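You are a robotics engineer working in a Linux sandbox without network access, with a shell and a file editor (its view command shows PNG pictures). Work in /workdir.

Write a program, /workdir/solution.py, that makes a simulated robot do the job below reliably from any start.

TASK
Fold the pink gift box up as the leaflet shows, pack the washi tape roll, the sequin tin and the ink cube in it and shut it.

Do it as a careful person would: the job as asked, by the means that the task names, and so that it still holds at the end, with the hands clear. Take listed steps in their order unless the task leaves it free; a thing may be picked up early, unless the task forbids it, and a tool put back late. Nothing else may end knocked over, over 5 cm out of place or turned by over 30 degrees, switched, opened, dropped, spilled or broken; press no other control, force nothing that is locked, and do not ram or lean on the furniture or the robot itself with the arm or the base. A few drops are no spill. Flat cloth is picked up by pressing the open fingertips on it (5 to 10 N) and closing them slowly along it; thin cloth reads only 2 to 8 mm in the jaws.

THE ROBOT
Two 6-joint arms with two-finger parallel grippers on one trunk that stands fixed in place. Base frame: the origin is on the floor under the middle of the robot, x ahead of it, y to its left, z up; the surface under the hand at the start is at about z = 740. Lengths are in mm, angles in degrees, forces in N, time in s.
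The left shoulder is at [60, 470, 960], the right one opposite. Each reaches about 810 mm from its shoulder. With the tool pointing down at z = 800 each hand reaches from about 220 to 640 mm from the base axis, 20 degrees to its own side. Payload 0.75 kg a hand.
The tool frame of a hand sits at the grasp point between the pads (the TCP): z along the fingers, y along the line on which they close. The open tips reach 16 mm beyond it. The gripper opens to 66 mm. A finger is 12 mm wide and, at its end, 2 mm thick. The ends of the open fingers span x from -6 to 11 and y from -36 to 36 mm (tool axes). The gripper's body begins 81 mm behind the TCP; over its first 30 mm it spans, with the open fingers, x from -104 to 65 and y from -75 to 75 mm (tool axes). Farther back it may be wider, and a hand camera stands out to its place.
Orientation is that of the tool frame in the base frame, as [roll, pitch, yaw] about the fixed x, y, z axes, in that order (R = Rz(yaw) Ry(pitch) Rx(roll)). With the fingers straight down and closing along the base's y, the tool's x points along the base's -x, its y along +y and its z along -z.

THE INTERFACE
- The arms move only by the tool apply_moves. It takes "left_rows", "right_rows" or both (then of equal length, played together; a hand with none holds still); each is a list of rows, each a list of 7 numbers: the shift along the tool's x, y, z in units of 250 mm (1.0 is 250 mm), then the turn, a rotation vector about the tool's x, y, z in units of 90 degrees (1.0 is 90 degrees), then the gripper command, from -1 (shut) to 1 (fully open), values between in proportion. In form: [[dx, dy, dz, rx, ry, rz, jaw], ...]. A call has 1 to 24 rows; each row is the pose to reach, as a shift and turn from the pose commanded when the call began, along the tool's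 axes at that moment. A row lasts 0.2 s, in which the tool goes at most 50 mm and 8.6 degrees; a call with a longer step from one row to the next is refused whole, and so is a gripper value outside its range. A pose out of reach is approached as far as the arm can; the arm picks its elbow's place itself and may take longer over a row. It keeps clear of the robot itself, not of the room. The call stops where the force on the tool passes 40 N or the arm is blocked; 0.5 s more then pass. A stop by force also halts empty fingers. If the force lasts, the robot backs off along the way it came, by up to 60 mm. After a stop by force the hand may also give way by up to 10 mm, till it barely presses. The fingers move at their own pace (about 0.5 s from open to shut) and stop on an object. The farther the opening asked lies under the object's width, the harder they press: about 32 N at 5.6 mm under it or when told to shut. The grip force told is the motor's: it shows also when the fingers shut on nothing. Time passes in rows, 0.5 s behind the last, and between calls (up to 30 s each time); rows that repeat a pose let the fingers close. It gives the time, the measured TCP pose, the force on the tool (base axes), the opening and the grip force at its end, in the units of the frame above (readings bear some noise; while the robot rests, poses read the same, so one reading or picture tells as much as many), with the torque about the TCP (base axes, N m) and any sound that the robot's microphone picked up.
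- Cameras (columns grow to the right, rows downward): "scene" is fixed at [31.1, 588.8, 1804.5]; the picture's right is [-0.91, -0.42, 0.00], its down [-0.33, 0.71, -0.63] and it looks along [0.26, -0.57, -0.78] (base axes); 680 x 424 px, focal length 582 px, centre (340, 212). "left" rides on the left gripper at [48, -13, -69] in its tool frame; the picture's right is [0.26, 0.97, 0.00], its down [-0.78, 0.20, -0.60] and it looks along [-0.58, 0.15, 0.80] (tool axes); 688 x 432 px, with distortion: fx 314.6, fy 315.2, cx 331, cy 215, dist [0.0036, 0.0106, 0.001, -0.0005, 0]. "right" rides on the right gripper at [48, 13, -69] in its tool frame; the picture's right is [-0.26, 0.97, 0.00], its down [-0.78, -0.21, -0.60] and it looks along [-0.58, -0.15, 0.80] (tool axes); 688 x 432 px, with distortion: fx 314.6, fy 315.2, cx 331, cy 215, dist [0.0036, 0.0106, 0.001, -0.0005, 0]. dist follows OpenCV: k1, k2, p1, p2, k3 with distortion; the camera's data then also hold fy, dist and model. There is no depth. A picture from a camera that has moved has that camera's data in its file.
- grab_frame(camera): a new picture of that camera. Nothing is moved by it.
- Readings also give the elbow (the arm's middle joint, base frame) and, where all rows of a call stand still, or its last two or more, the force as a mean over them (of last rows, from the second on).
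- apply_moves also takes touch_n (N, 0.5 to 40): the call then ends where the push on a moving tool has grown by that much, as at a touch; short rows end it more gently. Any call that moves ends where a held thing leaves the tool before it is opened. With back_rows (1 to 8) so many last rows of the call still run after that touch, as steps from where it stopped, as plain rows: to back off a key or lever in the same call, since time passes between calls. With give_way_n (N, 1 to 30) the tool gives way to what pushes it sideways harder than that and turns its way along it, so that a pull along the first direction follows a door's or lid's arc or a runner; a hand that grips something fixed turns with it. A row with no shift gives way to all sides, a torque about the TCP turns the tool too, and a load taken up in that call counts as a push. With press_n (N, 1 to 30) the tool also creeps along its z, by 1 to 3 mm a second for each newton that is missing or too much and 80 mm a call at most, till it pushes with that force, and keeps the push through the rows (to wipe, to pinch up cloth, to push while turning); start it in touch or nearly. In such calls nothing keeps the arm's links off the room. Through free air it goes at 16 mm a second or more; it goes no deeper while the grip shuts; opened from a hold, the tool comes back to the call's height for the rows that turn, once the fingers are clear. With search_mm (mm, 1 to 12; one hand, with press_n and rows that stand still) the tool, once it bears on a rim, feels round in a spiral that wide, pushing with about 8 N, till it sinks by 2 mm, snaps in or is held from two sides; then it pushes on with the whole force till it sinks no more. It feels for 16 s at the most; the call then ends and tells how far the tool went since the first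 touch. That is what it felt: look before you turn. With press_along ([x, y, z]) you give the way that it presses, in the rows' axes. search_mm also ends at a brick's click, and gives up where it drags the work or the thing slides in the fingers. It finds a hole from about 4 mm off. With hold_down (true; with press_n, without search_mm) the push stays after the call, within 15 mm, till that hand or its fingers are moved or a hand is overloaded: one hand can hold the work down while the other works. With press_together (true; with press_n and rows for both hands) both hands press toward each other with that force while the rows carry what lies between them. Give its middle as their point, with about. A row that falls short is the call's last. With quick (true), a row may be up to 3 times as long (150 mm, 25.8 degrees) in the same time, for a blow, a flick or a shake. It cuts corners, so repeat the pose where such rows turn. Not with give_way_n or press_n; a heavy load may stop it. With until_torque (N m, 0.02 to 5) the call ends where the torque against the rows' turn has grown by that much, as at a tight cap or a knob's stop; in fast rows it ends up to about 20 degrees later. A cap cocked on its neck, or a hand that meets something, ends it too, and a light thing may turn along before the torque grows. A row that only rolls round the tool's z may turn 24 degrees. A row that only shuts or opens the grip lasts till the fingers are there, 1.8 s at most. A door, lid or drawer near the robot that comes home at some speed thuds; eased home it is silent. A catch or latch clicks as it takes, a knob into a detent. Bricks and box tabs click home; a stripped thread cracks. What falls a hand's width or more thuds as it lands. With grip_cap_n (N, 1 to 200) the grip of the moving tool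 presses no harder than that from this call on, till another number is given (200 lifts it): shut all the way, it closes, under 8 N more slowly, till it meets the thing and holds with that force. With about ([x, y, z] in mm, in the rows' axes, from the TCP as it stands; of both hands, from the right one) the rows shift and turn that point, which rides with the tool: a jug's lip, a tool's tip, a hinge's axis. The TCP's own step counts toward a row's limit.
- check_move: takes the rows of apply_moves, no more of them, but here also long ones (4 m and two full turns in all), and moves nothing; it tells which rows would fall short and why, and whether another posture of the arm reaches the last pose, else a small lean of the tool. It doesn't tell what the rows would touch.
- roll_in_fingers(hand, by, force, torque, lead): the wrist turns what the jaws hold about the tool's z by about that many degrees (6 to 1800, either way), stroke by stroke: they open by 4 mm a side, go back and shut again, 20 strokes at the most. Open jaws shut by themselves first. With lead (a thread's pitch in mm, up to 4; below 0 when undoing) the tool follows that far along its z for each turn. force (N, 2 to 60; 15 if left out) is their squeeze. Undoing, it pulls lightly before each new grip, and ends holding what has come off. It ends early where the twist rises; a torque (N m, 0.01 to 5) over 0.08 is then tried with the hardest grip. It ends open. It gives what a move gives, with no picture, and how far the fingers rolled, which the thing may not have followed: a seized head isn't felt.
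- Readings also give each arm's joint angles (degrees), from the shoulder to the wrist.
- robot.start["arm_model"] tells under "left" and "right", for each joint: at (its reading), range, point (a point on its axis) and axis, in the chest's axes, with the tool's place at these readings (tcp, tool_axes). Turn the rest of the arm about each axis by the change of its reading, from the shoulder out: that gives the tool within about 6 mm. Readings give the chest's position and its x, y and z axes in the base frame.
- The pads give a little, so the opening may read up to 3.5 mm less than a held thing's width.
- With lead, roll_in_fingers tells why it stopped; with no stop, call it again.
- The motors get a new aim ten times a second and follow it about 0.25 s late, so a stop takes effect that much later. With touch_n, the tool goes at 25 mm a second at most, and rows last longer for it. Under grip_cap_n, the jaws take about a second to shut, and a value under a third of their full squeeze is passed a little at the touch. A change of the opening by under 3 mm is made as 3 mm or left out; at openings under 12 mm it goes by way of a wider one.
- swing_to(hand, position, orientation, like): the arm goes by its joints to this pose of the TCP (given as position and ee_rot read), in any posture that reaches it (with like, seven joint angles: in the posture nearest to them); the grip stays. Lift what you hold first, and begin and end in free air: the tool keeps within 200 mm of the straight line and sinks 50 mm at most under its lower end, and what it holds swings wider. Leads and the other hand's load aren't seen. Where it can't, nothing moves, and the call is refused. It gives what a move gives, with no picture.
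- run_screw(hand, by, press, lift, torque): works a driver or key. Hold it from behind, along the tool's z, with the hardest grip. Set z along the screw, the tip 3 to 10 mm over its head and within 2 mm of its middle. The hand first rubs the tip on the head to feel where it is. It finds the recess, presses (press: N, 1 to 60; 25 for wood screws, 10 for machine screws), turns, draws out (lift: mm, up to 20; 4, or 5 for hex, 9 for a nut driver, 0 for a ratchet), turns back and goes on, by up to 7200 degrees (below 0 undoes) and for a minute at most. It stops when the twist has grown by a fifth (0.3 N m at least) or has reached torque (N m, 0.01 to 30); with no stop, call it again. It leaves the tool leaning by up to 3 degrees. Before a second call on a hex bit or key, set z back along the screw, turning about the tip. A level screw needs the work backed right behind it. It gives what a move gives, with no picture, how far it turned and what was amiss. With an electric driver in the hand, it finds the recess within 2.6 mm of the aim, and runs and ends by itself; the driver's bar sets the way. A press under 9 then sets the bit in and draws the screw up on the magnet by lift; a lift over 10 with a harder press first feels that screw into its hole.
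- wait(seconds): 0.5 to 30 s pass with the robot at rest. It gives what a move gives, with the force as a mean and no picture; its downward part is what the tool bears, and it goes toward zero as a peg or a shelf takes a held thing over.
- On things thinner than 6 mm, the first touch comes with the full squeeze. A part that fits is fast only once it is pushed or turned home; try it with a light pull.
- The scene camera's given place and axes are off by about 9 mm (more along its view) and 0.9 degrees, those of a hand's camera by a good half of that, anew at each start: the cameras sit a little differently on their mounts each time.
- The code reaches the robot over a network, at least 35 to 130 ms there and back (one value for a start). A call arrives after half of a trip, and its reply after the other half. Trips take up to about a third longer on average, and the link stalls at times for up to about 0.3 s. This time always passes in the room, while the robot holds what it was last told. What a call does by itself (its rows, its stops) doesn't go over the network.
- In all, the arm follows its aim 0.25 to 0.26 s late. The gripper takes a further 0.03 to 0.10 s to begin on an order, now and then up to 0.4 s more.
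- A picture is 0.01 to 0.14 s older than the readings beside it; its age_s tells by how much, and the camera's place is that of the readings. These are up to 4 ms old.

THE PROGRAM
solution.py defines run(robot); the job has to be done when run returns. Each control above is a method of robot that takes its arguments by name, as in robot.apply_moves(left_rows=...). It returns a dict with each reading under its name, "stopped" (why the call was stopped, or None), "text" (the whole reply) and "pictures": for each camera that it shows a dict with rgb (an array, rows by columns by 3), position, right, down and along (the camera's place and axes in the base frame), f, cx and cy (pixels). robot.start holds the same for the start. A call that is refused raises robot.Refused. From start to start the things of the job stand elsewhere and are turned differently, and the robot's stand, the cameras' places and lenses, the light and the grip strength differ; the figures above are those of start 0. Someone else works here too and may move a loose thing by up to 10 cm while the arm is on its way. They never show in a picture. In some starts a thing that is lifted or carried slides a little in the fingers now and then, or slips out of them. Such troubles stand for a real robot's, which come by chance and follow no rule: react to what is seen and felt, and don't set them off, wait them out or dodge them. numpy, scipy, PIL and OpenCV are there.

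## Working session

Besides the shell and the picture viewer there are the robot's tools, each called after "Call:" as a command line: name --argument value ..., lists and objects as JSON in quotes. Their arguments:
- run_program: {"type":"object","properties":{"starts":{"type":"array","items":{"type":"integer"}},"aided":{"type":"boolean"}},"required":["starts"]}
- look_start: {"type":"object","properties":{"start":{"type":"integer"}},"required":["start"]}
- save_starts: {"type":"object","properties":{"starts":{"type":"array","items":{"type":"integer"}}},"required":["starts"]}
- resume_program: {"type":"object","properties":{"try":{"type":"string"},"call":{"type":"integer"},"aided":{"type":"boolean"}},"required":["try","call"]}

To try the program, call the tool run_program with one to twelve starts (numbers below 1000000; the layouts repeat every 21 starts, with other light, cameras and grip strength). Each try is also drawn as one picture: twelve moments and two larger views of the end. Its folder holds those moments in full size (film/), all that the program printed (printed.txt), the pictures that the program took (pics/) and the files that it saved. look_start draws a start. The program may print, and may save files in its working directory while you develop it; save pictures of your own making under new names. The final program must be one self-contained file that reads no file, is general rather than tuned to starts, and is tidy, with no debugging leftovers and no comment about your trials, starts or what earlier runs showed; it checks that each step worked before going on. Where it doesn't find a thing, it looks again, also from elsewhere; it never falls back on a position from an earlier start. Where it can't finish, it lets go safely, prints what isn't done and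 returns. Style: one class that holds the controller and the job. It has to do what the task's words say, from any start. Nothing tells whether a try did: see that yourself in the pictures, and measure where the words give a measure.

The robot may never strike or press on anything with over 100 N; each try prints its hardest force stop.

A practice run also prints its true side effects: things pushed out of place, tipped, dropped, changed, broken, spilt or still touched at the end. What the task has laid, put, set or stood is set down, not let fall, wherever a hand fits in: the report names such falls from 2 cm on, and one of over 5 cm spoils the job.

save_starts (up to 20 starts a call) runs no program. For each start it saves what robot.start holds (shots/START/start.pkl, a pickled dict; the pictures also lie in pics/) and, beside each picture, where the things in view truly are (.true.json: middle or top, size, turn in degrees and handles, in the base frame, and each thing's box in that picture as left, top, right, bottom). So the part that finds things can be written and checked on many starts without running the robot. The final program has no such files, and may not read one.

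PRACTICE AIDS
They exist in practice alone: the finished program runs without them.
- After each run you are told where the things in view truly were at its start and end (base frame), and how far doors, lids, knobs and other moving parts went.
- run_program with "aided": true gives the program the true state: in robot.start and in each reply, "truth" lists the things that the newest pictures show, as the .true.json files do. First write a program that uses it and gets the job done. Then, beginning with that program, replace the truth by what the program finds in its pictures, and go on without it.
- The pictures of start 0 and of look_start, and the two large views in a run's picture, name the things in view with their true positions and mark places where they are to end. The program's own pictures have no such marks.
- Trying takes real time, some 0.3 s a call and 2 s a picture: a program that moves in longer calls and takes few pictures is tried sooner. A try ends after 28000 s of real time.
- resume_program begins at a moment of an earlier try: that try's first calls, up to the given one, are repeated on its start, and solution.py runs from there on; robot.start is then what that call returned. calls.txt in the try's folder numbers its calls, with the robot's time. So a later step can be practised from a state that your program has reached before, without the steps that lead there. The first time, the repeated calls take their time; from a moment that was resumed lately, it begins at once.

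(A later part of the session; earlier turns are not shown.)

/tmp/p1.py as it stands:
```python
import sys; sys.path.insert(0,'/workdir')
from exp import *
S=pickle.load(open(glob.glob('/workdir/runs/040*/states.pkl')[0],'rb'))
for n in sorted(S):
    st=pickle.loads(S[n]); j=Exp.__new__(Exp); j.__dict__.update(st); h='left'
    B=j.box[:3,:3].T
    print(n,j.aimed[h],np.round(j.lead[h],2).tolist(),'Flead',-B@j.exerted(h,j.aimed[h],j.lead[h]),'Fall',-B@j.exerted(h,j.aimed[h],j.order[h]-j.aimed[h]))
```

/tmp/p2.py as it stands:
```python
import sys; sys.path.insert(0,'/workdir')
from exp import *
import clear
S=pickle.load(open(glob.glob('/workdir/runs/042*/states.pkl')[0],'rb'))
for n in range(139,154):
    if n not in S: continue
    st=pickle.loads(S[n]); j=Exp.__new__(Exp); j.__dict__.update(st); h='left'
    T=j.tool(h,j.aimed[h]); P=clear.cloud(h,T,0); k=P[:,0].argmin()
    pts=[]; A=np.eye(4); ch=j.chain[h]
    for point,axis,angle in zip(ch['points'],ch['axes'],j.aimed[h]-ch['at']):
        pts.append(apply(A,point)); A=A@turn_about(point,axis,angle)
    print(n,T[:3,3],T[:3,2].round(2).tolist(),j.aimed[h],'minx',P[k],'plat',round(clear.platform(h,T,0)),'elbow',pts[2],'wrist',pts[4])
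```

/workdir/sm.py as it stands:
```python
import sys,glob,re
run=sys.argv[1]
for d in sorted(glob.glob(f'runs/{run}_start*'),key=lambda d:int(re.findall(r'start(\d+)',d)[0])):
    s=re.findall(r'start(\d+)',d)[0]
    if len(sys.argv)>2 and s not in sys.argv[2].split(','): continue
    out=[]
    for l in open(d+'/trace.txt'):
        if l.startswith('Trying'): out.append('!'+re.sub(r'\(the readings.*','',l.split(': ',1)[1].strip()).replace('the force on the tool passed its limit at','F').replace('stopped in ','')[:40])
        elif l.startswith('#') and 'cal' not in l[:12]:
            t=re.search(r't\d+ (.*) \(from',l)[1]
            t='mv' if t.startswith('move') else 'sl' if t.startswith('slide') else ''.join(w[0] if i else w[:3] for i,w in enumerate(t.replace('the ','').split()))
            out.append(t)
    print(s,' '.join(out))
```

```bash
cd /workdir && ls && wc -l main.py
```

```text
V.pkl
__pycache__
an1.pkl
an1.py
an2.py
an3.py
an4.py
an5.py
an6.py
an7.py
an8.py
an9.py
build.sh
clear.py
core.py
dev.py
dev2.py
dry.py
dry2.py
e022.py
exp.py
f1.py
f2.py
f3.py
f4.py
f5.py
feas.py
geo.py
it.py
it2.py
job.py
job_075.py
job_table_order.py
kin.py
lg.py
main.py
off.py
old_solution_075.py
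p1.py
p2.py
pics
reach.py
rect.py
runs
s_ears.py
sheet.py
shots
sm.py
solution.py
st_cal.pkl
start0
t1.py
t2.py
t3.py
t4.py
tab.py
tab2.py
tmpl.py
top.py
tr.sh
v
vis.py
vt.py
vt2.py
vt3.py
x_pinch.py
1756 main.py
```

```bash
cd /workdir && python sm.py 081 2>&1 | cut -c1-220 | head -150
```

```text
22 mv lifns lifns liffs liffs mv stafsu stafsu squfs mv stansu squns folnfei folnbei mv folffei folfbei lifiw lifiw raifw rolfwo sl raibw sl folnwi folfwi squnw squfw sl folfi sl letgob pacwtr pacst pacic shul prelh
23 mv !the edge slipped from the fingers. lifns lifns lifns liffs liffs mv stafsu squfs mv stansu squns folnfei folnbei mv folffei folfbei lifiw pusnsu lifiw pusfsu raifw raifw rolfwo sl raibw sl folnwi folfwi squnw squf
24 mv lifns lifns liffs liffs mv stafsu squfs mv stansu squns folnfei folnbei mv folffei folfbei lifiw lifiw raifw rolfwo sl raibw sl folnwi folfwi squnw squfw sl folfi sl letgob pacwtr pacst pacic shul prelh
25 mv lifns lifns liffs liffs stafsu stafsu squfs mv stansu squns folnfei folnbei mv folffei folfbei lifiw lifiw pusfsu raifw rolfwo sl raibw sl folnwi folfwi squnw squfw sl folfi sl letgob pacwtr pacst pacic shul prelh
27 !row 3 (right hand): F 40 N  mv lifns lifns mv liffs liffs stafsu squfs mv stansu squns folnfei folnbei mv folffei folfbei lifiw pusnsu lifiw raifw rolfwo sl raibw sl folnwi folfwi squnw squfw sl folfi sl letgob pacwt
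28 mv mv lifns mv lifns liffs mv liffs stafsu squfs mv stansu squns folnfei folnbei mv folffei folfbei lifiw lifiw raifw rolfwo sl raibw sl folnwi folfwi squnw squfw sl folfi sl letgob pacwtr pacst pacic shul prelh
29 mv lifns lifns liffs liffs stafsu stafsu squfs mv stansu squns folnfei folnbei mv folffei folfbei !the edge slipped from the fingers. lifiw lifiw lifiw raifw rolfwo sl raibw sl folnwi folfwi squnw squfw sl folfi sl le
30 mv !the edge slipped from the fingers. lifns lifns mv !the edge slipped from the fingers. lifns lifns liffs !the edge slipped from the fingers. liffs mv liffs stafsu squfs mv stansu squns folnfei folnbei mv folffei fo
31 mv lifns lifns liffs !row 6 (left hand): F 40 N  liffs mv liffs stafsu squfs mv stansu squns folnfei folnbei mv folffei folfbei lifiw lifiw pusfsu raifw rolfwo sl raibw sl folnwi folfwi squnw squfw sl folfi sl letgob 
32 mv lifns lifns liffs !the edge slipped from the fingers. liffs liffs mv stafsu squfs mv stansu squns folnfei folnbei mv folffei folfbei lifiw lifiw pusfsu raifw rolfwo sl raibw sl folnwi folfwi squnw squfw sl folfi sl
33 mv lifns lifns liffs liffs mv stafsu squfs mv stansu squns folnfei folnbei mv folffei folfbei lifiw lifiw raifw rolfwo sl raibw sl folnwi folfwi squnw squfw sl folfi sl letgob pacwtr pacst pacic shul prelh
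35 mv lifns mv lifns liffs liffs mv stafsu stafsu mv squfs mv stansu squns folnfei folnbei mv folffei folfbei lifiw lifiw raifw rolfwo sl raibw sl folnwi folfwi squnw squfw sl folfi sl letgob pacwtr pacst pacic shul prel
```

```bash
cd /workdir; cp main.py main_081.py; cp p1.py p1_081.py; cp p2.py p2_081.py; ls runs | tail -14; ls runs/081* | head -30; cat dev2.py
```

```text
080_start7
080_start8
081_start22
081_start23
081_start24
081_start25
081_start27
081_start28
081_start29
081_start30
081_start31
081_start32
081_start33
081_start35
runs/081_start22:
calls.pkl
calls.txt
film
film.png
log.pkl
pics
printed.txt
solution.py
states.pkl
trace.txt

runs/081_start23:
calls.pkl
calls.txt
film
film.png
log.pkl
pics
printed.txt
solution.py
states.pkl
trace.txt

runs/081_start24:
calls.pkl
calls.txt
film
film.png
log.pkl
"""dev wrapper: logs estimates against the truth, saves states for resuming"""
import pickle,time,glob,sys,traceback
import main
from main import *
np.set_printoptions(precision=1,suppress=True,linewidth=200)
import builtins; OUT=[]
def print(*a,**k):
    l=' '.join(map(str,a)); OUT.append(l); open('trace.txt','a').write(l+'\n')
main.print=print
TN={n:'pink gift box '+{'front':'front wall','rim':'wall top','inner':'inner wall','back':'back wall','flap':'lid flap'}.get(n,n).replace(' wing',' lid wing').replace('near','right').replace('far','left') for n in CREASES}
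def sh(n): return {'front':'FW','rim':'RIM','inner':'IN','back':'BW','lid':'LID','flap':'FLAP'}.get(n) or n[0]+''.join(w[0].upper() for w in n.split()[1:])
class Wrap:
    def __init__(s,r,n=0): s.r=r; s.start=r.start; s.Refused=r.Refused; s.n=n; s.truth={}; s.got(r.start)
    def got(s,o):
        T=o.get('truth')
        if T is not None:
            for t in (T if isinstance(T,list) else T['things']): s.truth[t['name']]=dict(t,n=s.n)
    def __getattr__(s,k):
        f=getattr(s.r,k)
        def g(**a):
            t=time.time(); s.n+=1; o=f(**a); s.got(o); CALLS.append((s.n,k,time.time()-t,o.get('clock'),{x:y for x,y in o.items() if x not in('pictures','truth')},{x:y for x,y in a.items() if not x.endswith('rows')},[(f.name,f.lineno) for f in traceback.extract_stack() if f.filename.endswith('main.py')][2:])); return o
        return g
STATES={}; LOG=[]; CALLS=[]
class Dev(GiftBoxJob):
    last={}; watch=()
    def true_angles(s,since=0): return {n:s.robot.truth[TN[n]]['now'] for n in CREASES if TN[n] in s.robot.truth and s.robot.truth[TN[n]]['n']>=since}
    def true_place(s):
        t=s.robot.truth.get('pink gift box')
        return None if t is None else np.r_[t['centre'][:2],t['yaw']%360-180]
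    def note(s): STATES[s.robot.n]=pickle.dumps({k:v for k,v in s.__dict__.items() if k not in('robot','reply','q')})
    def dump(s): pickle.dump(LOG,open('log.pkl','wb')); pickle.dump(STATES,open('states.pkl','wb')); pickle.dump(CALLS,open('calls.pkl','wb'))
    def look(s,h):
        v=GiftBoxJob.look(s,h); v['n']=s.robot.n
        LOG.append(dict(n=s.robot.n,view={k:x for k,x in v.items() if k not in('light','shown','votes','colour','layers','coarse')},cam=s.camera(v),box=s.box,angles=dict(s.angles),truth=dict(s.robot.truth),tools={k:s.tool(k) for k in HANDS}))
        return v
    def fit(s,views,creases=()):
        LOG[-1]['fit']=([v['n'] for v in views],tuple(creases))
        ok=GiftBoxJob.fit(s,views,creases)
        if not ok: print(f'  #{s.robot.n} FIT FAILED',s.true_place(),place_of(s.box))
        return ok
    def calibrate(s,views):
        t=time.time(); ok=GiftBoxJob.calibrate(s,views); tp=s.true_place()
        s.gauge=np.zeros(3) if tp is None else place_of(s.box)-tp
        print(f'#{s.robot.n} cal',ok,place_of(s.box),'gauge',s.gauge,'offs',*s.offset.values(),f'{time.time()-t:.0f}s'); return ok
    def report(s,tag,creases=(),since=0):
        T=s.true_angles(since); tp=s.true_place(); out=[]
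        for n in CREASES:
            t=T.get(n)
            if n in creases or (t is not None and (abs(t-s.angles[n])>4 or abs(t-s.last.get(n,0))>3)):
                out.append(f"{sh(n)}{s.angles[n]:.0f}"+(f"({t:.0f})" if t is not None else ''))
        s.last={**s.last,**T}
        d='' if tp is None else place_of(s.box)-tp-s.gauge
        d='' if tp is None or np.abs(d).max()<2.5 else f'ERR{d}'
        print(f"#{s.robot.n} t{s.reply['clock']:.0f} {tag}:",place_of(s.box).round().astype(int),d,*out)
    most=4
    def take(s,title,creases,action):
        if s.tries[title]>=s.most or s.reply['clock']>s.limit: raise SystemExit
        s.note(); n0=s.robot.n; s.title=title
        try: GiftBoxJob.take(s,title,creases,action)
        finally: s.report(f'{title} (from {n0})',creases,s.robot.n-6)
        if title.startswith('pack'): print('   packed',{k[:4]:v for k,v in s.packed.items()},'true',{n[:4]:apply(inv(s.box),np.array(s.robot.truth[n]['centre'])+np.r_[s.gauge[:2],0]) for n in THINGS if n in s.robot.truth})
        s.note()
        if title in s.until: raise SystemExit
    until=(); limit=1e9
    def back_off(s):
        print(f'  at #{s.robot.n}',[f'{f.name}:{f.lineno}' for f in traceback.extract_tb(sys.exc_info()[2])[1:4]])
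        GiftBoxJob.back_off(s)
    def tell(s,tag,h,cam=None):
        n=s.robot.n; r=s.reply; b=s.box[:3,:3].T
        if cam=='scene': s.robot.grab_frame(camera=cam)
        elif cam: s.look(cam)
        T=s.true_angles(n+1); out=[f'{sh(k)}{t:.0f}' for k,t in T.items() if abs(t-s.last.get(k,0))>1.2]; s.last={**s.last,**{k:t for k,t in T.items() if abs(t-s.last.get(k,0))>1.2}}
        print(f'  #{n}',tag,h[0],apply(inv(s.box)@s.tool(h),(3,0,TIP)).round().astype(int).tolist(),'F',(b@r[h+'_contact_force']).round().astype(int).tolist(),'op',r[h+'_opening'],round(r[h+'_grip_force']),*out,*([s.true_place(),s.robot.truth['pink gift box']['tilt']] if cam else []),*[l for l in r['text'].split('\n') if 'heard' in l])
    def move(s,*a,**k):
        try: GiftBoxJob.move(s,*a,**k)
        finally:
            f=sys._getframe(1)
            if f.f_code.co_name in s.watch:
                for h in HANDS:
                    if h in k: s.tell(f'{f.f_code.co_name}:{f.f_lineno}',h,(h if s.watch[f.f_code.co_name]=='own' else s.watch[f.f_code.co_name]) if h==[x for x in HANDS if x in k][-1] else None)
def start(robot,cls=Dev,run=None,call=None,**attrs):
    if run is None: j=cls(Wrap(robot))
    else:
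        j=cls.__new__(cls); j.robot=Wrap(robot,call); j.q={}
        j.__dict__.update(pickle.loads(pickle.load(open(glob.glob(f'/workdir/runs/{run}*/states.pkl')[0],'rb'))[call]))
        c=j.clicks; j.read(robot.start); j.clicks=c; j.until=(); j.watch=()
    j.__dict__.update(attrs); t=time.time()
    try: j.work()
    except SystemExit: pass
    finally: j.dump(); builtins.print(f'real {time.time()-t:.0f}s cpu {time.process_time():.0f}s',[l[:110] for l in OUT if l[0]!=' '][-2:])
```

```bash
cd /workdir && cat p1.py
```

```text
"""Folds the pink gift box, packs the tape roll, the tin and the ink cube in it and shuts it.

The hand cameras are calibrated on the flat blank. From then on the robot fits a model
of the folded card to new pictures after every step and takes the first step of the
leaflet that the pictures show to be unfinished. Lengths are in mm, angles in degrees.
"""
import re
from collections import Counter, namedtuple

import cv2
import numpy as np
from scipy.ndimage import map_coordinates
from scipy.optimize import least_squares
from scipy.spatial.transform import Rotation

HANDS = ("left", "right")
OTHER = {"left": "right", "right": "left"}
SIGN = {"left": 1, "right": -1}
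X, Y, Z = np.eye(3)
TABLE_Z = 740.0

# ---------------------------------------------------------------- poses


def sin(degrees):
    return np.sin(np.radians(degrees))


def cos(degrees):
    return np.cos(np.radians(degrees))


def unit(v):
    v = np.asarray(v, float)
    return v / np.maximum(np.linalg.norm(v, axis=-1, keepdims=True), 1e-9)


def rot(axis, degrees=1.0):
    """Rotation about an axis, or by a rotation vector in degrees."""
    return cv2.Rodrigues(np.radians(np.asarray(axis, float) * degrees))[0]


def rotvec(R):
    return Rotation.from_matrix(R).as_rotvec(degrees=True)


def pose(p=(0, 0, 0), R=np.eye(3)):
    T = np.eye(4)
    T[:3, :3], T[:3, 3] = R, p
    return T


def inv(T):
    return pose(-T[:3, :3].T @ T[:3, 3], T[:3, :3].T)


def apply(T, points):
    return np.asarray(points, float) @ T[:3, :3].T + T[:3, 3]


def turn_about(point, axis, degrees):
    R = rot(axis, degrees)
    return pose(point - R @ point, R)


def shifted(T, shift):
    return pose(shift) @ T


def backed(T, distance):
    """A tool pose drawn back along the fingers."""
    return T @ pose((0, 0, -distance))


def nudged(T, change):
    """A pose shifted and turned in place by a 6-vector."""
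    return pose(T[:3, 3] + change[:3], rot(change[3:6]) @ T[:3, :3])


def blend(A, B, u):
    R = A[:3, :3] @ rot(rotvec(A[:3, :3].T @ B[:3, :3]) * u)
    return pose(A[:3, 3] + (B[:3, 3] - A[:3, 3]) * u, R)


def gap(A, B):
    """Distance and angle between two poses."""
    return np.linalg.norm(A[:3, 3] - B[:3, 3]), np.linalg.norm(rotvec(A[:3, :3].T @ B[:3, :3]))


def on_table(x, y, yaw):
    return pose((x, y, TABLE_Z), rot(Z, yaw))


def place_of(T):
    return np.r_[T[:2, 3], rotvec(T[:3, :3])[2]]


# ---------------------------------------------------------------- arms and hands

JOINTS = [0, 1, 3, 4, 5, 6]
STICTION = np.array([0.13, 0.8, 0.45, 0.2, 0.2, 0.2])  # how far a joint rests short of its order
STIFFNESS = np.array([90, 265, 227, 25, 37, 20.0])  # N m per radian
TIP = 16.3
FULL_GRIP = {"grip_cap_n": 200}
MOUNT = {
    "left": pose((47.7, -12.5, -70.2), np.transpose(
        [(.2556, .9668, .0005), (-.7757, .2056, -.5967), (-.5770, .1521, .8025)])),
    "right": pose((47.7, 12.7, -69.0), np.transpose(
        [(-.2571, .9664, 0), (-.7757, -.2063, -.5964), (-.5764, -.1533, .8027)])),
}

# A point of a path: the tool's pose (or joint angles to swing to), the force to exert there,
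# the opening, and the least and most that the motors are to press down.
Stop = namedtuple("Stop", "pose load jaw firm", defaults=((), None, None))


def arm_chain(start, hand):
    model = start["arm_model"][hand]
    chest = pose(start["chest position"], np.array(start["chest axes"]).T)
    tool = Rotation.from_matrix(np.array(model["tool_axes"]).T).as_matrix()
    limits = np.array(model["range"])[JOINTS] + [3, -3]
    limits[2, 0] = 19.0
    return dict(at=np.array(model["at"])[JOINTS], limits=limits,
                points=apply(chest, np.array(model["point"])[JOINTS]),
                axes=unit(np.array(model["axis"])[JOINTS] @ chest[:3, :3].T),
                tool=chest @ pose(model["tcp"], tool))


def forward(chain, q):
    """The tool's pose and its Jacobian (mm and rad, per rad) at joint angles q."""
    T, points, axes = np.eye(4), [], []
    for point, axis, angle in zip(chain["points"], chain["axes"], q - chain["at"]):
        points.append(apply(T, point))
        axes.append(T[:3, :3] @ axis)
        T = T @ turn_about(point, axis, angle)
    T = T @ chain["tool"]
    return T, np.vstack([np.cross(axes, T[:3, 3] - points).T, np.transpose(axes)])


def inverse(chain, goal, q):
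    """Joint angles near q for a tool pose, and by how much they miss it."""
    weight = np.array([1, 1, 1, 200, 200, 200.0])
    for _ in range(60):
        T, J = forward(chain, q)
        error = np.r_[goal[:3, 3] - T[:3, 3], np.radians(rotvec(goal[:3, :3] @ T[:3, :3].T))] * weight
        if np.linalg.norm(error) < 0.02:
            break
        J = J * weight[:, None]
        step = np.degrees(np.linalg.solve(J.T @ J + 9 * np.eye(6), J.T @ error))
        q = np.clip(q + step * min(1, 15 / np.abs(step).max()), *chain["limits"].T)
    return q, np.linalg.norm(error)


def aim(heading, lean, roll=0.0):
    """Fingers down, leaned towards a heading; at roll 0 the camera trails."""
    return rot(Z, heading) @ rot(Y, -lean) @ np.diag([-1.0, 1, -1]) @ rot(Z, roll)


def tool_axes(fingers, closing, back):
    """The tool's axes from where the fingers point and close; the camera is on the side of back."""
    z = unit(fingers)
    x = unit(np.cross(closing, z))
    x = x if x @ back > 0 else -x
    return np.transpose([x, np.cross(z, x), z])


def placed(R, on_tool, point):
    """The tool pose that brings a point of the tool to a point."""
    return pose(np.asarray(point, float) - R @ on_tool, R)


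def finger_at(R, point, side=0.0):
    """The tool pose that puts a fingertip, so far off the tool's middle, at a point."""
    return placed(R, (3, side, TIP), point)


def viewpoint(hand, target, R, distance):
    """The tool pose that shows a target in the part of the picture that the fingers leave clear."""
    return placed(R, MOUNT[hand][:3, 3] + distance * unit([-0.36, 0.1 * SIGN[hand], 0.93]), target)


def finger_points(sides=(-1, 1)):
    """Points on the shut fingers, or on one, in the tool frame; the first is the middle of the tips."""
    return np.array([(3, 0, TIP)] + [
        (x, side * y, TIP - u) for u in range(0, 40, 2) for side in sides
        for x in (-2 - 0.19 * u, 8.1 + 0.21 * u) for y in (0.3, 1.6 + 0.43 * u)])


def finger_outline(opening):
    """Points, directions and outward normals of the fingers' outline near the tips."""
    points, along, outward = [], [], []
    for s in (-1, 1):
        y = s * (opening / 2 + 0.3)
        for u in np.arange(2.0, 24, 2):
            points += [(-2 - 0.19 * u, y, TIP - u), (8.1 + 0.21 * u, y + s * (1.3 + 0.43 * u), TIP - u)]
            along += [(-0.19, 0, -1), (0.21, s * 0.43, -1)]
            outward += [-X, X]
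        for x in np.linspace(0, 6, 8):
            points.append((x, y, TIP))
            along.append(X)
            outward.append(Z)
    return np.array(points), np.array(along), np.array(outward)


def hand_spheres(hand, opening):
    """Spheres (x, y, z, radius) that fill out a gripper in its tool frame; twelve are the fingers."""
    fingers = [(3, side * (opening / 2 + 0.8 + 0.215 * u), TIP - u, 4 + 0.2 * u)
               for side in (-1, 1) for u in (4, 13, 24, 38, 56, 80)]
    return np.array(fingers + [(5, y, -104, 29) for y in (-34, 0, 34)] + [
        (-78, 0, -108, 31), (-45, 0, -108, 31), (50, MOUNT[hand][1, 3], -83, 20),
        (0, 0, -150, 36), (0, 0, -200, 40)])


def room_distance(points):
    """How far points are from the robot's platform, the leaflet's place and the things on the right."""
    x, y, z = points.T
    height = z - TABLE_Z
    return np.min([np.hypot(np.maximum(x - 205, 0), np.maximum(height - 90, 0)),
                   0.87 * (600 + 0.57 * height - x),
                   np.hypot(np.maximum(y + 240, 0), np.maximum(height - 24, 0)),
                   np.hypot(np.maximum(y + 400, 0), np.maximum(height - 75, 0)),
                   np.linalg.norm(np.maximum([560 - x, y + 390, height - 185], 0), axis=0)], 0)


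# ---------------------------------------------------------------- the box
# Box frame: origin on the table under the middle of the floor, y towards the
# front wall, x towards the far side wall.

CARD = 3.0


def both_halves(half):
    return half + [(-x, y) for x, y in half[::-1]]


def box_panels():
    """name: (parent, point on the crease, crease axis, flat outline)."""
    panels = {
        "floor": (None, None, None, both_halves([(81.5, -71.5), (81.5, 71.5)])),
        "front": ("floor", (0, 71.5), X, both_halves([(83, 71.5), (83, 116.8)])),
        "rim": ("front", (0, 116.8), X, both_halves([(79, 116.8), (79, 123.3)])),
        "inner": ("rim", (0, 123.3), X, both_halves(
            [(79, 123.3), (76.7, 166.3), (64, 166.3), (62, 168.8), (28, 168.8), (26, 166.3)])),
        "back": ("floor", (0, -71.5), -X, both_halves([(81.5, -116.6), (81.5, -71.5)])),
        "lid": ("back", (0, -116.6), -X, both_halves([(77.8, -249.8), (77.8, -116.6)])),
        "flap": ("lid", (0, -249.8), -X, both_halves([(60.5, -285.5), (72.5, -249.8)])),
    }
    for side, s in (("far", 1), ("near", -1)):
        for name, parent, point, axis, outline in (
            ("side", "floor", (81.5, 0), -s * Y,
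             [(81.5, -68.2), (126.6, -68.2), (126.6, 68.2), (81.5, 68.2)]),
            ("front ear", side + " side", (0, 68.2), X,
             [(85.5, 68.2), (124.6, 68.2), (124.6, 106.8), (115.6, 126.8), (85.5, 126.8)]),
            ("back ear", side + " side", (0, -68.2), -X,
             [(85.5, -120), (114.5, -120), (124.6, -101), (124.6, -68.2), (85.5, -68.2)]),
            ("wing", "lid", (77.1, 0), -s * Y,
             [(77.1, -243), (114, -228.5), (114, -165), (106.5, -148.5), (98, -136), (86.5, -125.8),
              (77.1, -122.5)]),
        ):
            panels[side + " " + name] = (parent, (s * point[0], point[1]), axis,
                                         [(s * x, y) for x, y in outline][::s])
    return panels


def half_planes(outline):
    """The sides of an outline's convex hull, as rows (a, b, c) with a x + b y + c > 0 outside."""
    hull = cv2.convexHull(np.float32(outline))[:, 0].astype(float)
    out = unit(np.roll(hull, -1, 0) - hull) @ [[0, -1], [1, 0]]
    return np.resize(np.c_[out, -(hull * out).sum(1)], (7, 3))


PANELS = box_panels()
NAMES = list(PANELS)
CREASES = NAMES[1:]
FLAT = dict.fromkeys(CREASES, 0.0)
BOUNDS = np.array([half_planes(panel[3]) for panel in PANELS.values()])
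CORNERS = [np.c_[panel[3], np.full(len(panel[3]), CARD / 2)] for panel in PANELS.values()]


def beyond(name, points):
    """How far points of the flat blank lie outside a panel."""
    bounds = BOUNDS[NAMES.index(name)]
    return (points[..., :2] @ bounds[:, :2].T + bounds[:, 2]).max(-1)


def panel_poses(angles):
    """For each panel, the map from the flat blank into the folded box frame."""
    poses = {"floor": np.eye(4)}
    for name in CREASES:
        parent, point, axis, _ = PANELS[name]
        poses[name] = poses[parent] @ turn_about(np.r_[point, CARD / 2], axis, angles[name])
    return poses


def stacked(angles):
    return np.array(list(panel_poses(angles).values()))


def card_distance(poses, points):
    """How far points in the box frame are from the card."""
    nearest = np.full(len(points), np.inf)
    for name, T in poses.items():
        local = apply(inv(T), points)
        over = np.abs(local[:, 2] - CARD / 2) - CARD / 2
        nearest = np.minimum(nearest, np.hypot(np.maximum(beyond(name, local), 0), np.maximum(over, 0)))
    return nearest


def sprung_back(top):
    """The angle at which a crease rests after it was held at an angle."""
    return 0.655 * (top - 11)


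def outline_points(step=4.0):
    """Points on the panels' rims: their panel, place, direction, and whether on a crease."""
    samples = []
    for index, (name, corners) in enumerate(zip(NAMES, CORNERS)):
        parent = PANELS[name][0]
        kin = [n for n, panel in PANELS.items() if panel[0] == name or n == parent]
        for a, b in zip(corners, np.roll(corners, -1, 0)):
            along = unit(b - a)
            for u in np.arange(2.5, np.linalg.norm(b - a) - 2, step):
                joined = [n for n in kin if beyond(n, a + along * u + np.cross(along, Z)) <= 0]
                if parent not in joined:
                    samples.append((index, a + along * u, along, bool(joined)))
    return [np.array(column) for column in zip(*samples)]


OUTLINE = outline_points()

# ---------------------------------------------------------------- pictures


def project(lens, local):
    depth = np.maximum(local[..., 2], 1e-3)
    x, y = np.clip(local[..., 0] / depth, -4, 4), np.clip(local[..., 1] / depth, -4, 4)
    k1, k2, p1, p2, _ = lens.get("dist", np.zeros(5))
    r = x * x + y * y
    grow = 1 + k1 * r + k2 * r * r
    u = x * grow + 2 * p1 * x * y + p2 * (r + 2 * x * x)
    v = y * grow + 2 * p2 * x * y + p1 * (r + 2 * y * y)
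    return np.stack([lens["f"] * u + lens["cx"], lens.get("fy", lens["f"]) * v + lens["cy"]], -1)


def sample(image, pixels):
    return map_coordinates(image, [pixels[..., 1], pixels[..., 0]], order=1, cval=np.nan)


def analyse(picture):
    """A picture with its brightness (1 is the table), its pinkness (1 is the card) and what the robot leaves shown."""
    rgb = cv2.GaussianBlur(picture["rgb"].astype(np.float32), (0, 0), 0.7)
    logs = np.log(rgb + 12)
    light = rgb.max(2) / np.percentile(rgb.mean(2), 92)
    magenta = logs @ (1, -2, 1)
    pink = (magenta - min(np.percentile(magenta[light > 0.6], 15), 0.05)) / 0.4
    plain = (light > 0.6) & (np.abs(pink) < 0.25) & (np.ptp(logs, axis=2) < 0.35)
    white = np.median(rgb[plain], 0) if plain.sum() > 500 else np.full(3, rgb.max())
    tint = rgb / white @ (1, -2, 1)
    tint /= np.median(tint[pink > 0.7]) if (pink > 0.7).sum() > 500 else 0.4
    dark = np.uint8((light < 0.42) & (pink < 0.85) & (logs[..., 1] - logs[..., 0] < 0.3))
    shown = 1.0 - cv2.dilate(cv2.morphologyEx(dark, cv2.MORPH_OPEN, np.ones((6, 6))), np.ones((5, 5)))
    votes = np.float32(np.clip(4 * pink - 2, -1, 1) * shown)
    return dict(picture, light=light, shown=shown, votes=votes, colour=logs - np.log(white + 12),
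                layers=np.float32(np.dstack([tint, logs.mean(2), pink, shown])),
                coarse=cv2.resize(votes, None, fx=0.5, fy=0.5, interpolation=cv2.INTER_AREA))


def softened(errors, scale):
    """Errors reshaped so that least squares on them ignores outliers."""
    return np.sign(errors) * np.sqrt(np.log1p((errors / scale) ** 2))


def peaks(strength, offsets, preferred):
    """Along each row: the offset of the most preferred peak, and its strength."""
    k = np.clip(preferred.argmax(1), 1, len(offsets) - 2)
    a, b, c = (strength[np.arange(len(k)), k + i] for i in (-1, 0, 1))
    return offsets[k] + 0.25 * np.clip((a - c) / np.minimum(a - 2 * b + c, -1e-9), -2, 2), b


def image_normals(lens, local, along, outward):
    pixels = project(lens, local)
    normals = unit(project(lens, local + 0.2 * along) - pixels) @ [[0, -1], [1, 0]]
    side = ((project(lens, local + 0.2 * outward) - pixels) * normals).sum(1)
    return pixels, normals * np.where(side < 0, -1, 1)[:, None]


def each(poses, points):
    """Each point moved by its own pose."""
    return np.einsum("nij,nj->ni", poses[:, :3, :3], points) + poses[:, :3, 3]


def card_depths(poses, rays):
    """How far along each ray from the camera each panel lies; inf where the ray misses it."""
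    back = poses[:, :3, :3].transpose(0, 2, 1)
    eye, rays = -back @ poses[:, :3, 3:], back @ rays.T
    u = (CARD / 2 - eye[:, 2]) / np.where(np.abs(rays[:, 2]) < 1e-6, 1e-6, rays[:, 2])
    outside = BOUNDS[..., :2] @ (eye[:, :2] + u[:, None] * rays[:, :2]) + BOUNDS[..., 2:]
    return np.where((u > 0) & (outside.max(1) <= 0), u, np.inf)


def card_outline(view, poses):
    """The edges that a camera sees of panels posed in its frame.

    Gives their panel, flat point, pixel and outward normal, and whether card lies beyond them.
    """
    panel, points, along, crease = OUTLINE
    R = poses[panel, :3, :3]
    rays, tangent, up = each(poses[panel], points), np.einsum("nij,nj->ni", R, along), R[:, :, 2]
    out, side = np.cross(tangent, up), unit(np.cross(tangent, rays))
    side *= np.where((side * out).sum(1) < 0, -1, 1)[:, None]
    facing, cut_shows = -(unit(rays) * up).sum(1), -(unit(rays) * out).sum(1) > 0.35
    offset = np.where(crease[:, None], side, up * np.sign(facing)[:, None] * CARD / 2)
    depths = card_depths(poses, rays + 2.5 * side)
    depths[panel, np.arange(len(panel))] = np.inf
    covered = np.isfinite(depths.min(0)) & (crease | ~cut_shows)
    keep = ((depths.min(0) > 1.02) & (card_depths(poses, rays - side).min(0) > 0.98) & (rays[:, 2] > 25)
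            & np.where(crease, ~covered, np.abs(facing) > 0.08))
    pixels, normals = image_normals(view, (rays + offset)[keep], tangent[keep], side[keep])
    return panel[keep], (points + np.einsum("nji,nj->ni", R, offset))[keep], pixels, normals, covered[keep]


def edge_profiles(view, pixels, normals, covered, offsets):
    """How much each point, moved along its normal, looks like the card's edge, and whether it is shown."""
    def layers(step):
        at = np.float32(pixels[:, None] + normals[:, None] * (offsets[:, None] + step))
        return np.moveaxis(cv2.remap(view["layers"], at, None, cv2.INTER_LINEAR), 2, 0)

    if not len(pixels):
        return np.zeros((2, 0, len(offsets)))
    inner, outer = layers(-1.5), layers(1.5)
    tint, grey, pink, _ = inner - outer
    strength = np.where(covered[:, None], np.hypot(grey / 0.25, pink / 0.35) * (outer[2] > 0.4),
                        np.minimum(tint / 0.55, 1.6 * pink + 0.3))
    shown = inner[3] * outer[3]
    return np.maximum(strength, 0) * (inner[2] > 0.4) * shown, shown


def agreement(view, poses):
    """How well the card's silhouette covers the pink, and its edges lie on edges."""
    mask = np.zeros(view["coarse"].shape, np.uint8)
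    for T, corners in zip(poses, CORNERS):
        local = apply(T, corners)
        if local[:, 2].min() > 25:
            cv2.fillPoly(mask, [np.int32((project(view, local) - 0.5) * 8)], 1, shift=4)
    strength, shown = edge_profiles(view, *card_outline(view, poses)[2:], np.array([-1.0, 1.0]))
    return (0.16 * cv2.mean(view["coarse"], mask)[0] * cv2.countNonZero(mask)
            + ((np.minimum(strength, 1).max(1) - 0.35) * shown.min(1)).sum())


Matches = namedtuple("Matches", "panel flat pixels normals sought")


def match_edges(view, poses, reach):
    """The card's edges that are found within so many pixels of their places."""
    panel, flat, pixels, normals, covered = card_outline(view, poses)
    offsets = np.arange(-reach - 0.5, reach + 0.6, 0.5)
    strength, shown = edge_profiles(view, pixels, normals, covered, offsets)
    offset, strength = peaks(strength, offsets, np.tanh(strength) * (1 - 0.3 * (offsets / reach) ** 2))
    sought = shown[:, len(offsets) // 2] > 0.9
    good = sought & (strength > 0.5)
    return Matches(panel[good], flat[good], (pixels + normals * offset[:, None])[good], normals[good],
                   sought.sum())


def misses(view, poses, found):
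    return ((project(view, each(poses[found.panel], found.flat)) - found.pixels) * found.normals).sum(1)


def find_blank(views, cameras):
    """Rough place (x, y, yaw) of the flat blank in pictures, and how well it matches."""
    cell, half, votes = 4.0, 85, 0.0
    xs, ys = np.arange(150, 750, cell), np.arange(-480, 400, cell)
    grid = np.stack(np.broadcast_arrays(xs[:, None], ys[None], TABLE_Z + CARD), -1)
    for view, camera in zip(views, cameras):
        local = apply(inv(camera), grid)
        votes = votes + np.nan_to_num(sample(view["votes"], project(view, local))) * (local[..., 2] > 25)
    votes, best = np.float32(np.clip(votes, -1, 1)), (None, -np.inf)
    for yaw in np.arange(-60, 60.1, 1.5):
        shape = np.zeros((2 * half + 1, 2 * half + 1), np.float32)
        for corners in CORNERS:
            cv2.fillPoly(shape, [np.int32(((corners @ rot(Z, yaw).T)[:, 1::-1] / cell + half) * 16)], 1.0, shift=4)
        kernel = 2 * shape - cv2.dilate(shape, np.ones((13, 13)))
        score = cv2.filter2D(votes, -1, kernel, borderType=cv2.BORDER_CONSTANT) / np.abs(kernel).sum()
        i, j = np.unravel_index(score.argmax(), score.shape)
        if score[i, j] > best[1]:
            best = (np.array([xs[i], ys[j], yaw]), score[i, j])
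    return best


def lock_on(view, camera):
    """Match the flat blank in one picture whose camera is known only roughly."""
    start, change = inv(on_table(*find_blank([view], [camera])[0])) @ camera, np.zeros(6)
    flat = stacked(FLAT)
    for reach in (20, 12, 8, 4):
        found = match_edges(view, inv(nudged(start, change)) @ flat, reach)
        change = least_squares(lambda c: np.r_[
            softened(misses(view, inv(nudged(start, c)) @ flat, found), reach / 5),
            c / [5, 5, 5, 1.5, 1.5, 1.5]], change, max_nfev=10).x
    return found


def fit_mount(hand, views):
    """The camera's shift on a hand, from the open fingers' outline, and that outline's errors for any mount."""
    lens, light = views[0], np.minimum(np.max([view["light"] for view in views], 0), 0.7)
    points, along, outward = finger_outline(np.median([view["opening"] for view in views]))
    shift = np.zeros(3)

    def errors(mount):
        return ((project(lens, apply(inv(mount), points)) - pixels) * normals).sum(1)[rise > 0.12]

    for reach in (40, 25, 12, 6, 3):
        T = inv(shifted(MOUNT[hand], shift))
        pixels, normals = image_normals(lens, apply(T, points), along @ T[:3, :3].T, outward @ T[:3, :3].T)
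        offsets = np.arange(-reach - 1.5, reach + 1.6, 0.5)
        profile = sample(light, pixels[:, None] + normals[:, None] * offsets[:, None])
        rise, offsets = np.nan_to_num(profile[:, 6:] - profile[:, :-6]), offsets[3:-3]
        offset, rise = peaks(rise, offsets, rise * (1 - 0.25 * (offsets / reach) ** 2))
        pixels = pixels + normals * offset[:, None]
        shift = least_squares(lambda s: np.r_[softened(errors(shifted(MOUNT[hand], s)), reach / 4), s / 10], shift).x
    return shift, errors


def fit_box(views, cameras, place, angles, free):
    """Fit the box's place and its creases to pictures; the free creases may stand anywhere in their ranges.

    Gives the place, the angles, and the share of the edges in view that were found.
    """
    first = np.r_[place, [angles[name] for name in CREASES]]
    spread = np.r_[30, 30, 10, [12 if name in free else 2.5 for name in CREASES]]

    def poses(x):
        folded = on_table(*x[:3]) @ stacked(dict(zip(CREASES, x[3:])))
        return [inv(camera) @ folded for camera in cameras]

    def score(x):
        return sum(map(agreement, views, poses(x))) - 2 * np.log1p(((x - first) / spread) ** 2).sum()

    def climb(x):
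        best, moves = score(x), np.vstack([np.eye(3, len(x)), -np.eye(3, len(x))])
        moves[:, 2] *= 0.4
        for step in (20, 8, 3):
            for _ in range(8):
                scores = [score(x + step * move) for move in moves]
                if max(scores) <= best:
                    break
                x, best = x + step * moves[np.argmax(scores)], max(scores)
        return x

    def scan(x):
        for name, (low, high) in free.items():
            values = np.r_[x[3 + CREASES.index(name)], np.arange(low, high, 3)]
            tries = np.tile(x, (len(values), 1))
            tries[:, 3 + CREASES.index(name)] = values
            x = max(tries, key=score)
        return x

    def refine(x, reaches):
        centre = x.copy()

        def errors(x):
            seen = np.concatenate(list(map(misses, views, poses(x), found)))
            return np.r_[softened(seen, reach / 4) / 2, (x - centre) / spread]

        for reach in reaches:
            found = [match_edges(view, seen, reach) for view, seen in zip(views, poses(x))]
            x = least_squares(errors, x, max_nfev=6).x
        return x, sum(len(f.panel) for f in found) / (sum(f.sought for f in found) + 10)

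    x, _ = refine(scan(climb(first)), (12, 6, 3))
    x, share = refine(scan(x), (6, 3, 2))
    return x[:3], dict(zip(CREASES, x[3:])), share


# ---------------------------------------------------------------- the things to pack

# Its width, whether it is square, its spot on the box's floor, and its colour as
# least differences between the logarithms of red, green and blue.
Thing = namedtuple("Thing", "width square spot colour")
THINGS = {
    "washi tape roll": Thing(49, False, (-24, -24), [((-1, 1, 0), 0.28), ((-1, 0, 1), 0.2)]),
    "sequin tin": Thing(42, False, (34, 14), [((0, 1, -1), 0.62), ((-1, 1, 0), -0.45)]),
    "ink cube": Thing(35, True, (-32, 32), [((0, -1, 1), 0.33), ((-1, 0, 1), 0.08)]),
}
THING_HEIGHT = 20.0


def thing_corners(thing):
    """The corners of a thing that stands at the origin."""
    turns = np.arange(45, 405, 90 if thing.square else 12)
    ring = np.c_[cos(turns), sin(turns)] * thing.width / (np.sqrt(2) if thing.square else 2)
    return np.array([(x, y, z) for x, y in ring for z in (1.0, THING_HEIGHT)])


def find_thing(view, camera, thing, level):
    """The place (x, y, yaw) of a thing that stands at a height over the table, or None."""
    mask = np.uint8(np.all([view["colour"] @ weights > least for weights, least in thing.colour], 0))
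    mask = cv2.morphologyEx(cv2.morphologyEx(mask, cv2.MORPH_OPEN, np.ones((2, 2))), cv2.MORPH_CLOSE, np.ones((5, 5)))
    ways = np.c_[cos(np.arange(0, 360, 15)), sin(np.arange(0, 360, 15))]
    corners, best = thing_corners(thing) + level * Z, (0.55, None)
    for contour in cv2.findContours(mask, cv2.RETR_EXTERNAL, cv2.CHAIN_APPROX_SIMPLE)[0]:
        hull = cv2.convexHull(contour)[:, 0].astype(float)
        middle = (hull.min(0) + hull.max(0)) / 2
        ray = camera[:3, :3] @ np.r_[(middle - (view["cx"], view["cy"])) / view["f"], 1]
        depth = (TABLE_Z + level + THING_HEIGHT / 2 - camera[2, 3]) / min(ray[2], -1e-3)
        if depth > 520 or not 0.5 < np.ptp(hull, axis=0).max() * depth / view["f"] / thing.width < 2.2:
            continue

        def errors(place):
            pixels = project(view, apply(inv(camera) @ on_table(*place), corners))
            return ((pixels @ ways.T).max(0) - (hull @ ways.T).max(0)) * depth / view["f"]

        for yaw in (0, 30, 60) if thing.square else (0,):
            start = np.r_[(camera[:3, 3] + depth * ray)[:2], yaw]
            place = least_squares(lambda p: np.r_[softened(errors(p), 1.5), (p - start) / 40], start).x
            error = errors(place)
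            quality = np.mean(1 / (1 + (error / (1.5 + depth / 200)) ** 2))
            if error.min() > -3 - depth / 100 and quality > best[0]:
                best = (quality, place)
    return best[1]
```

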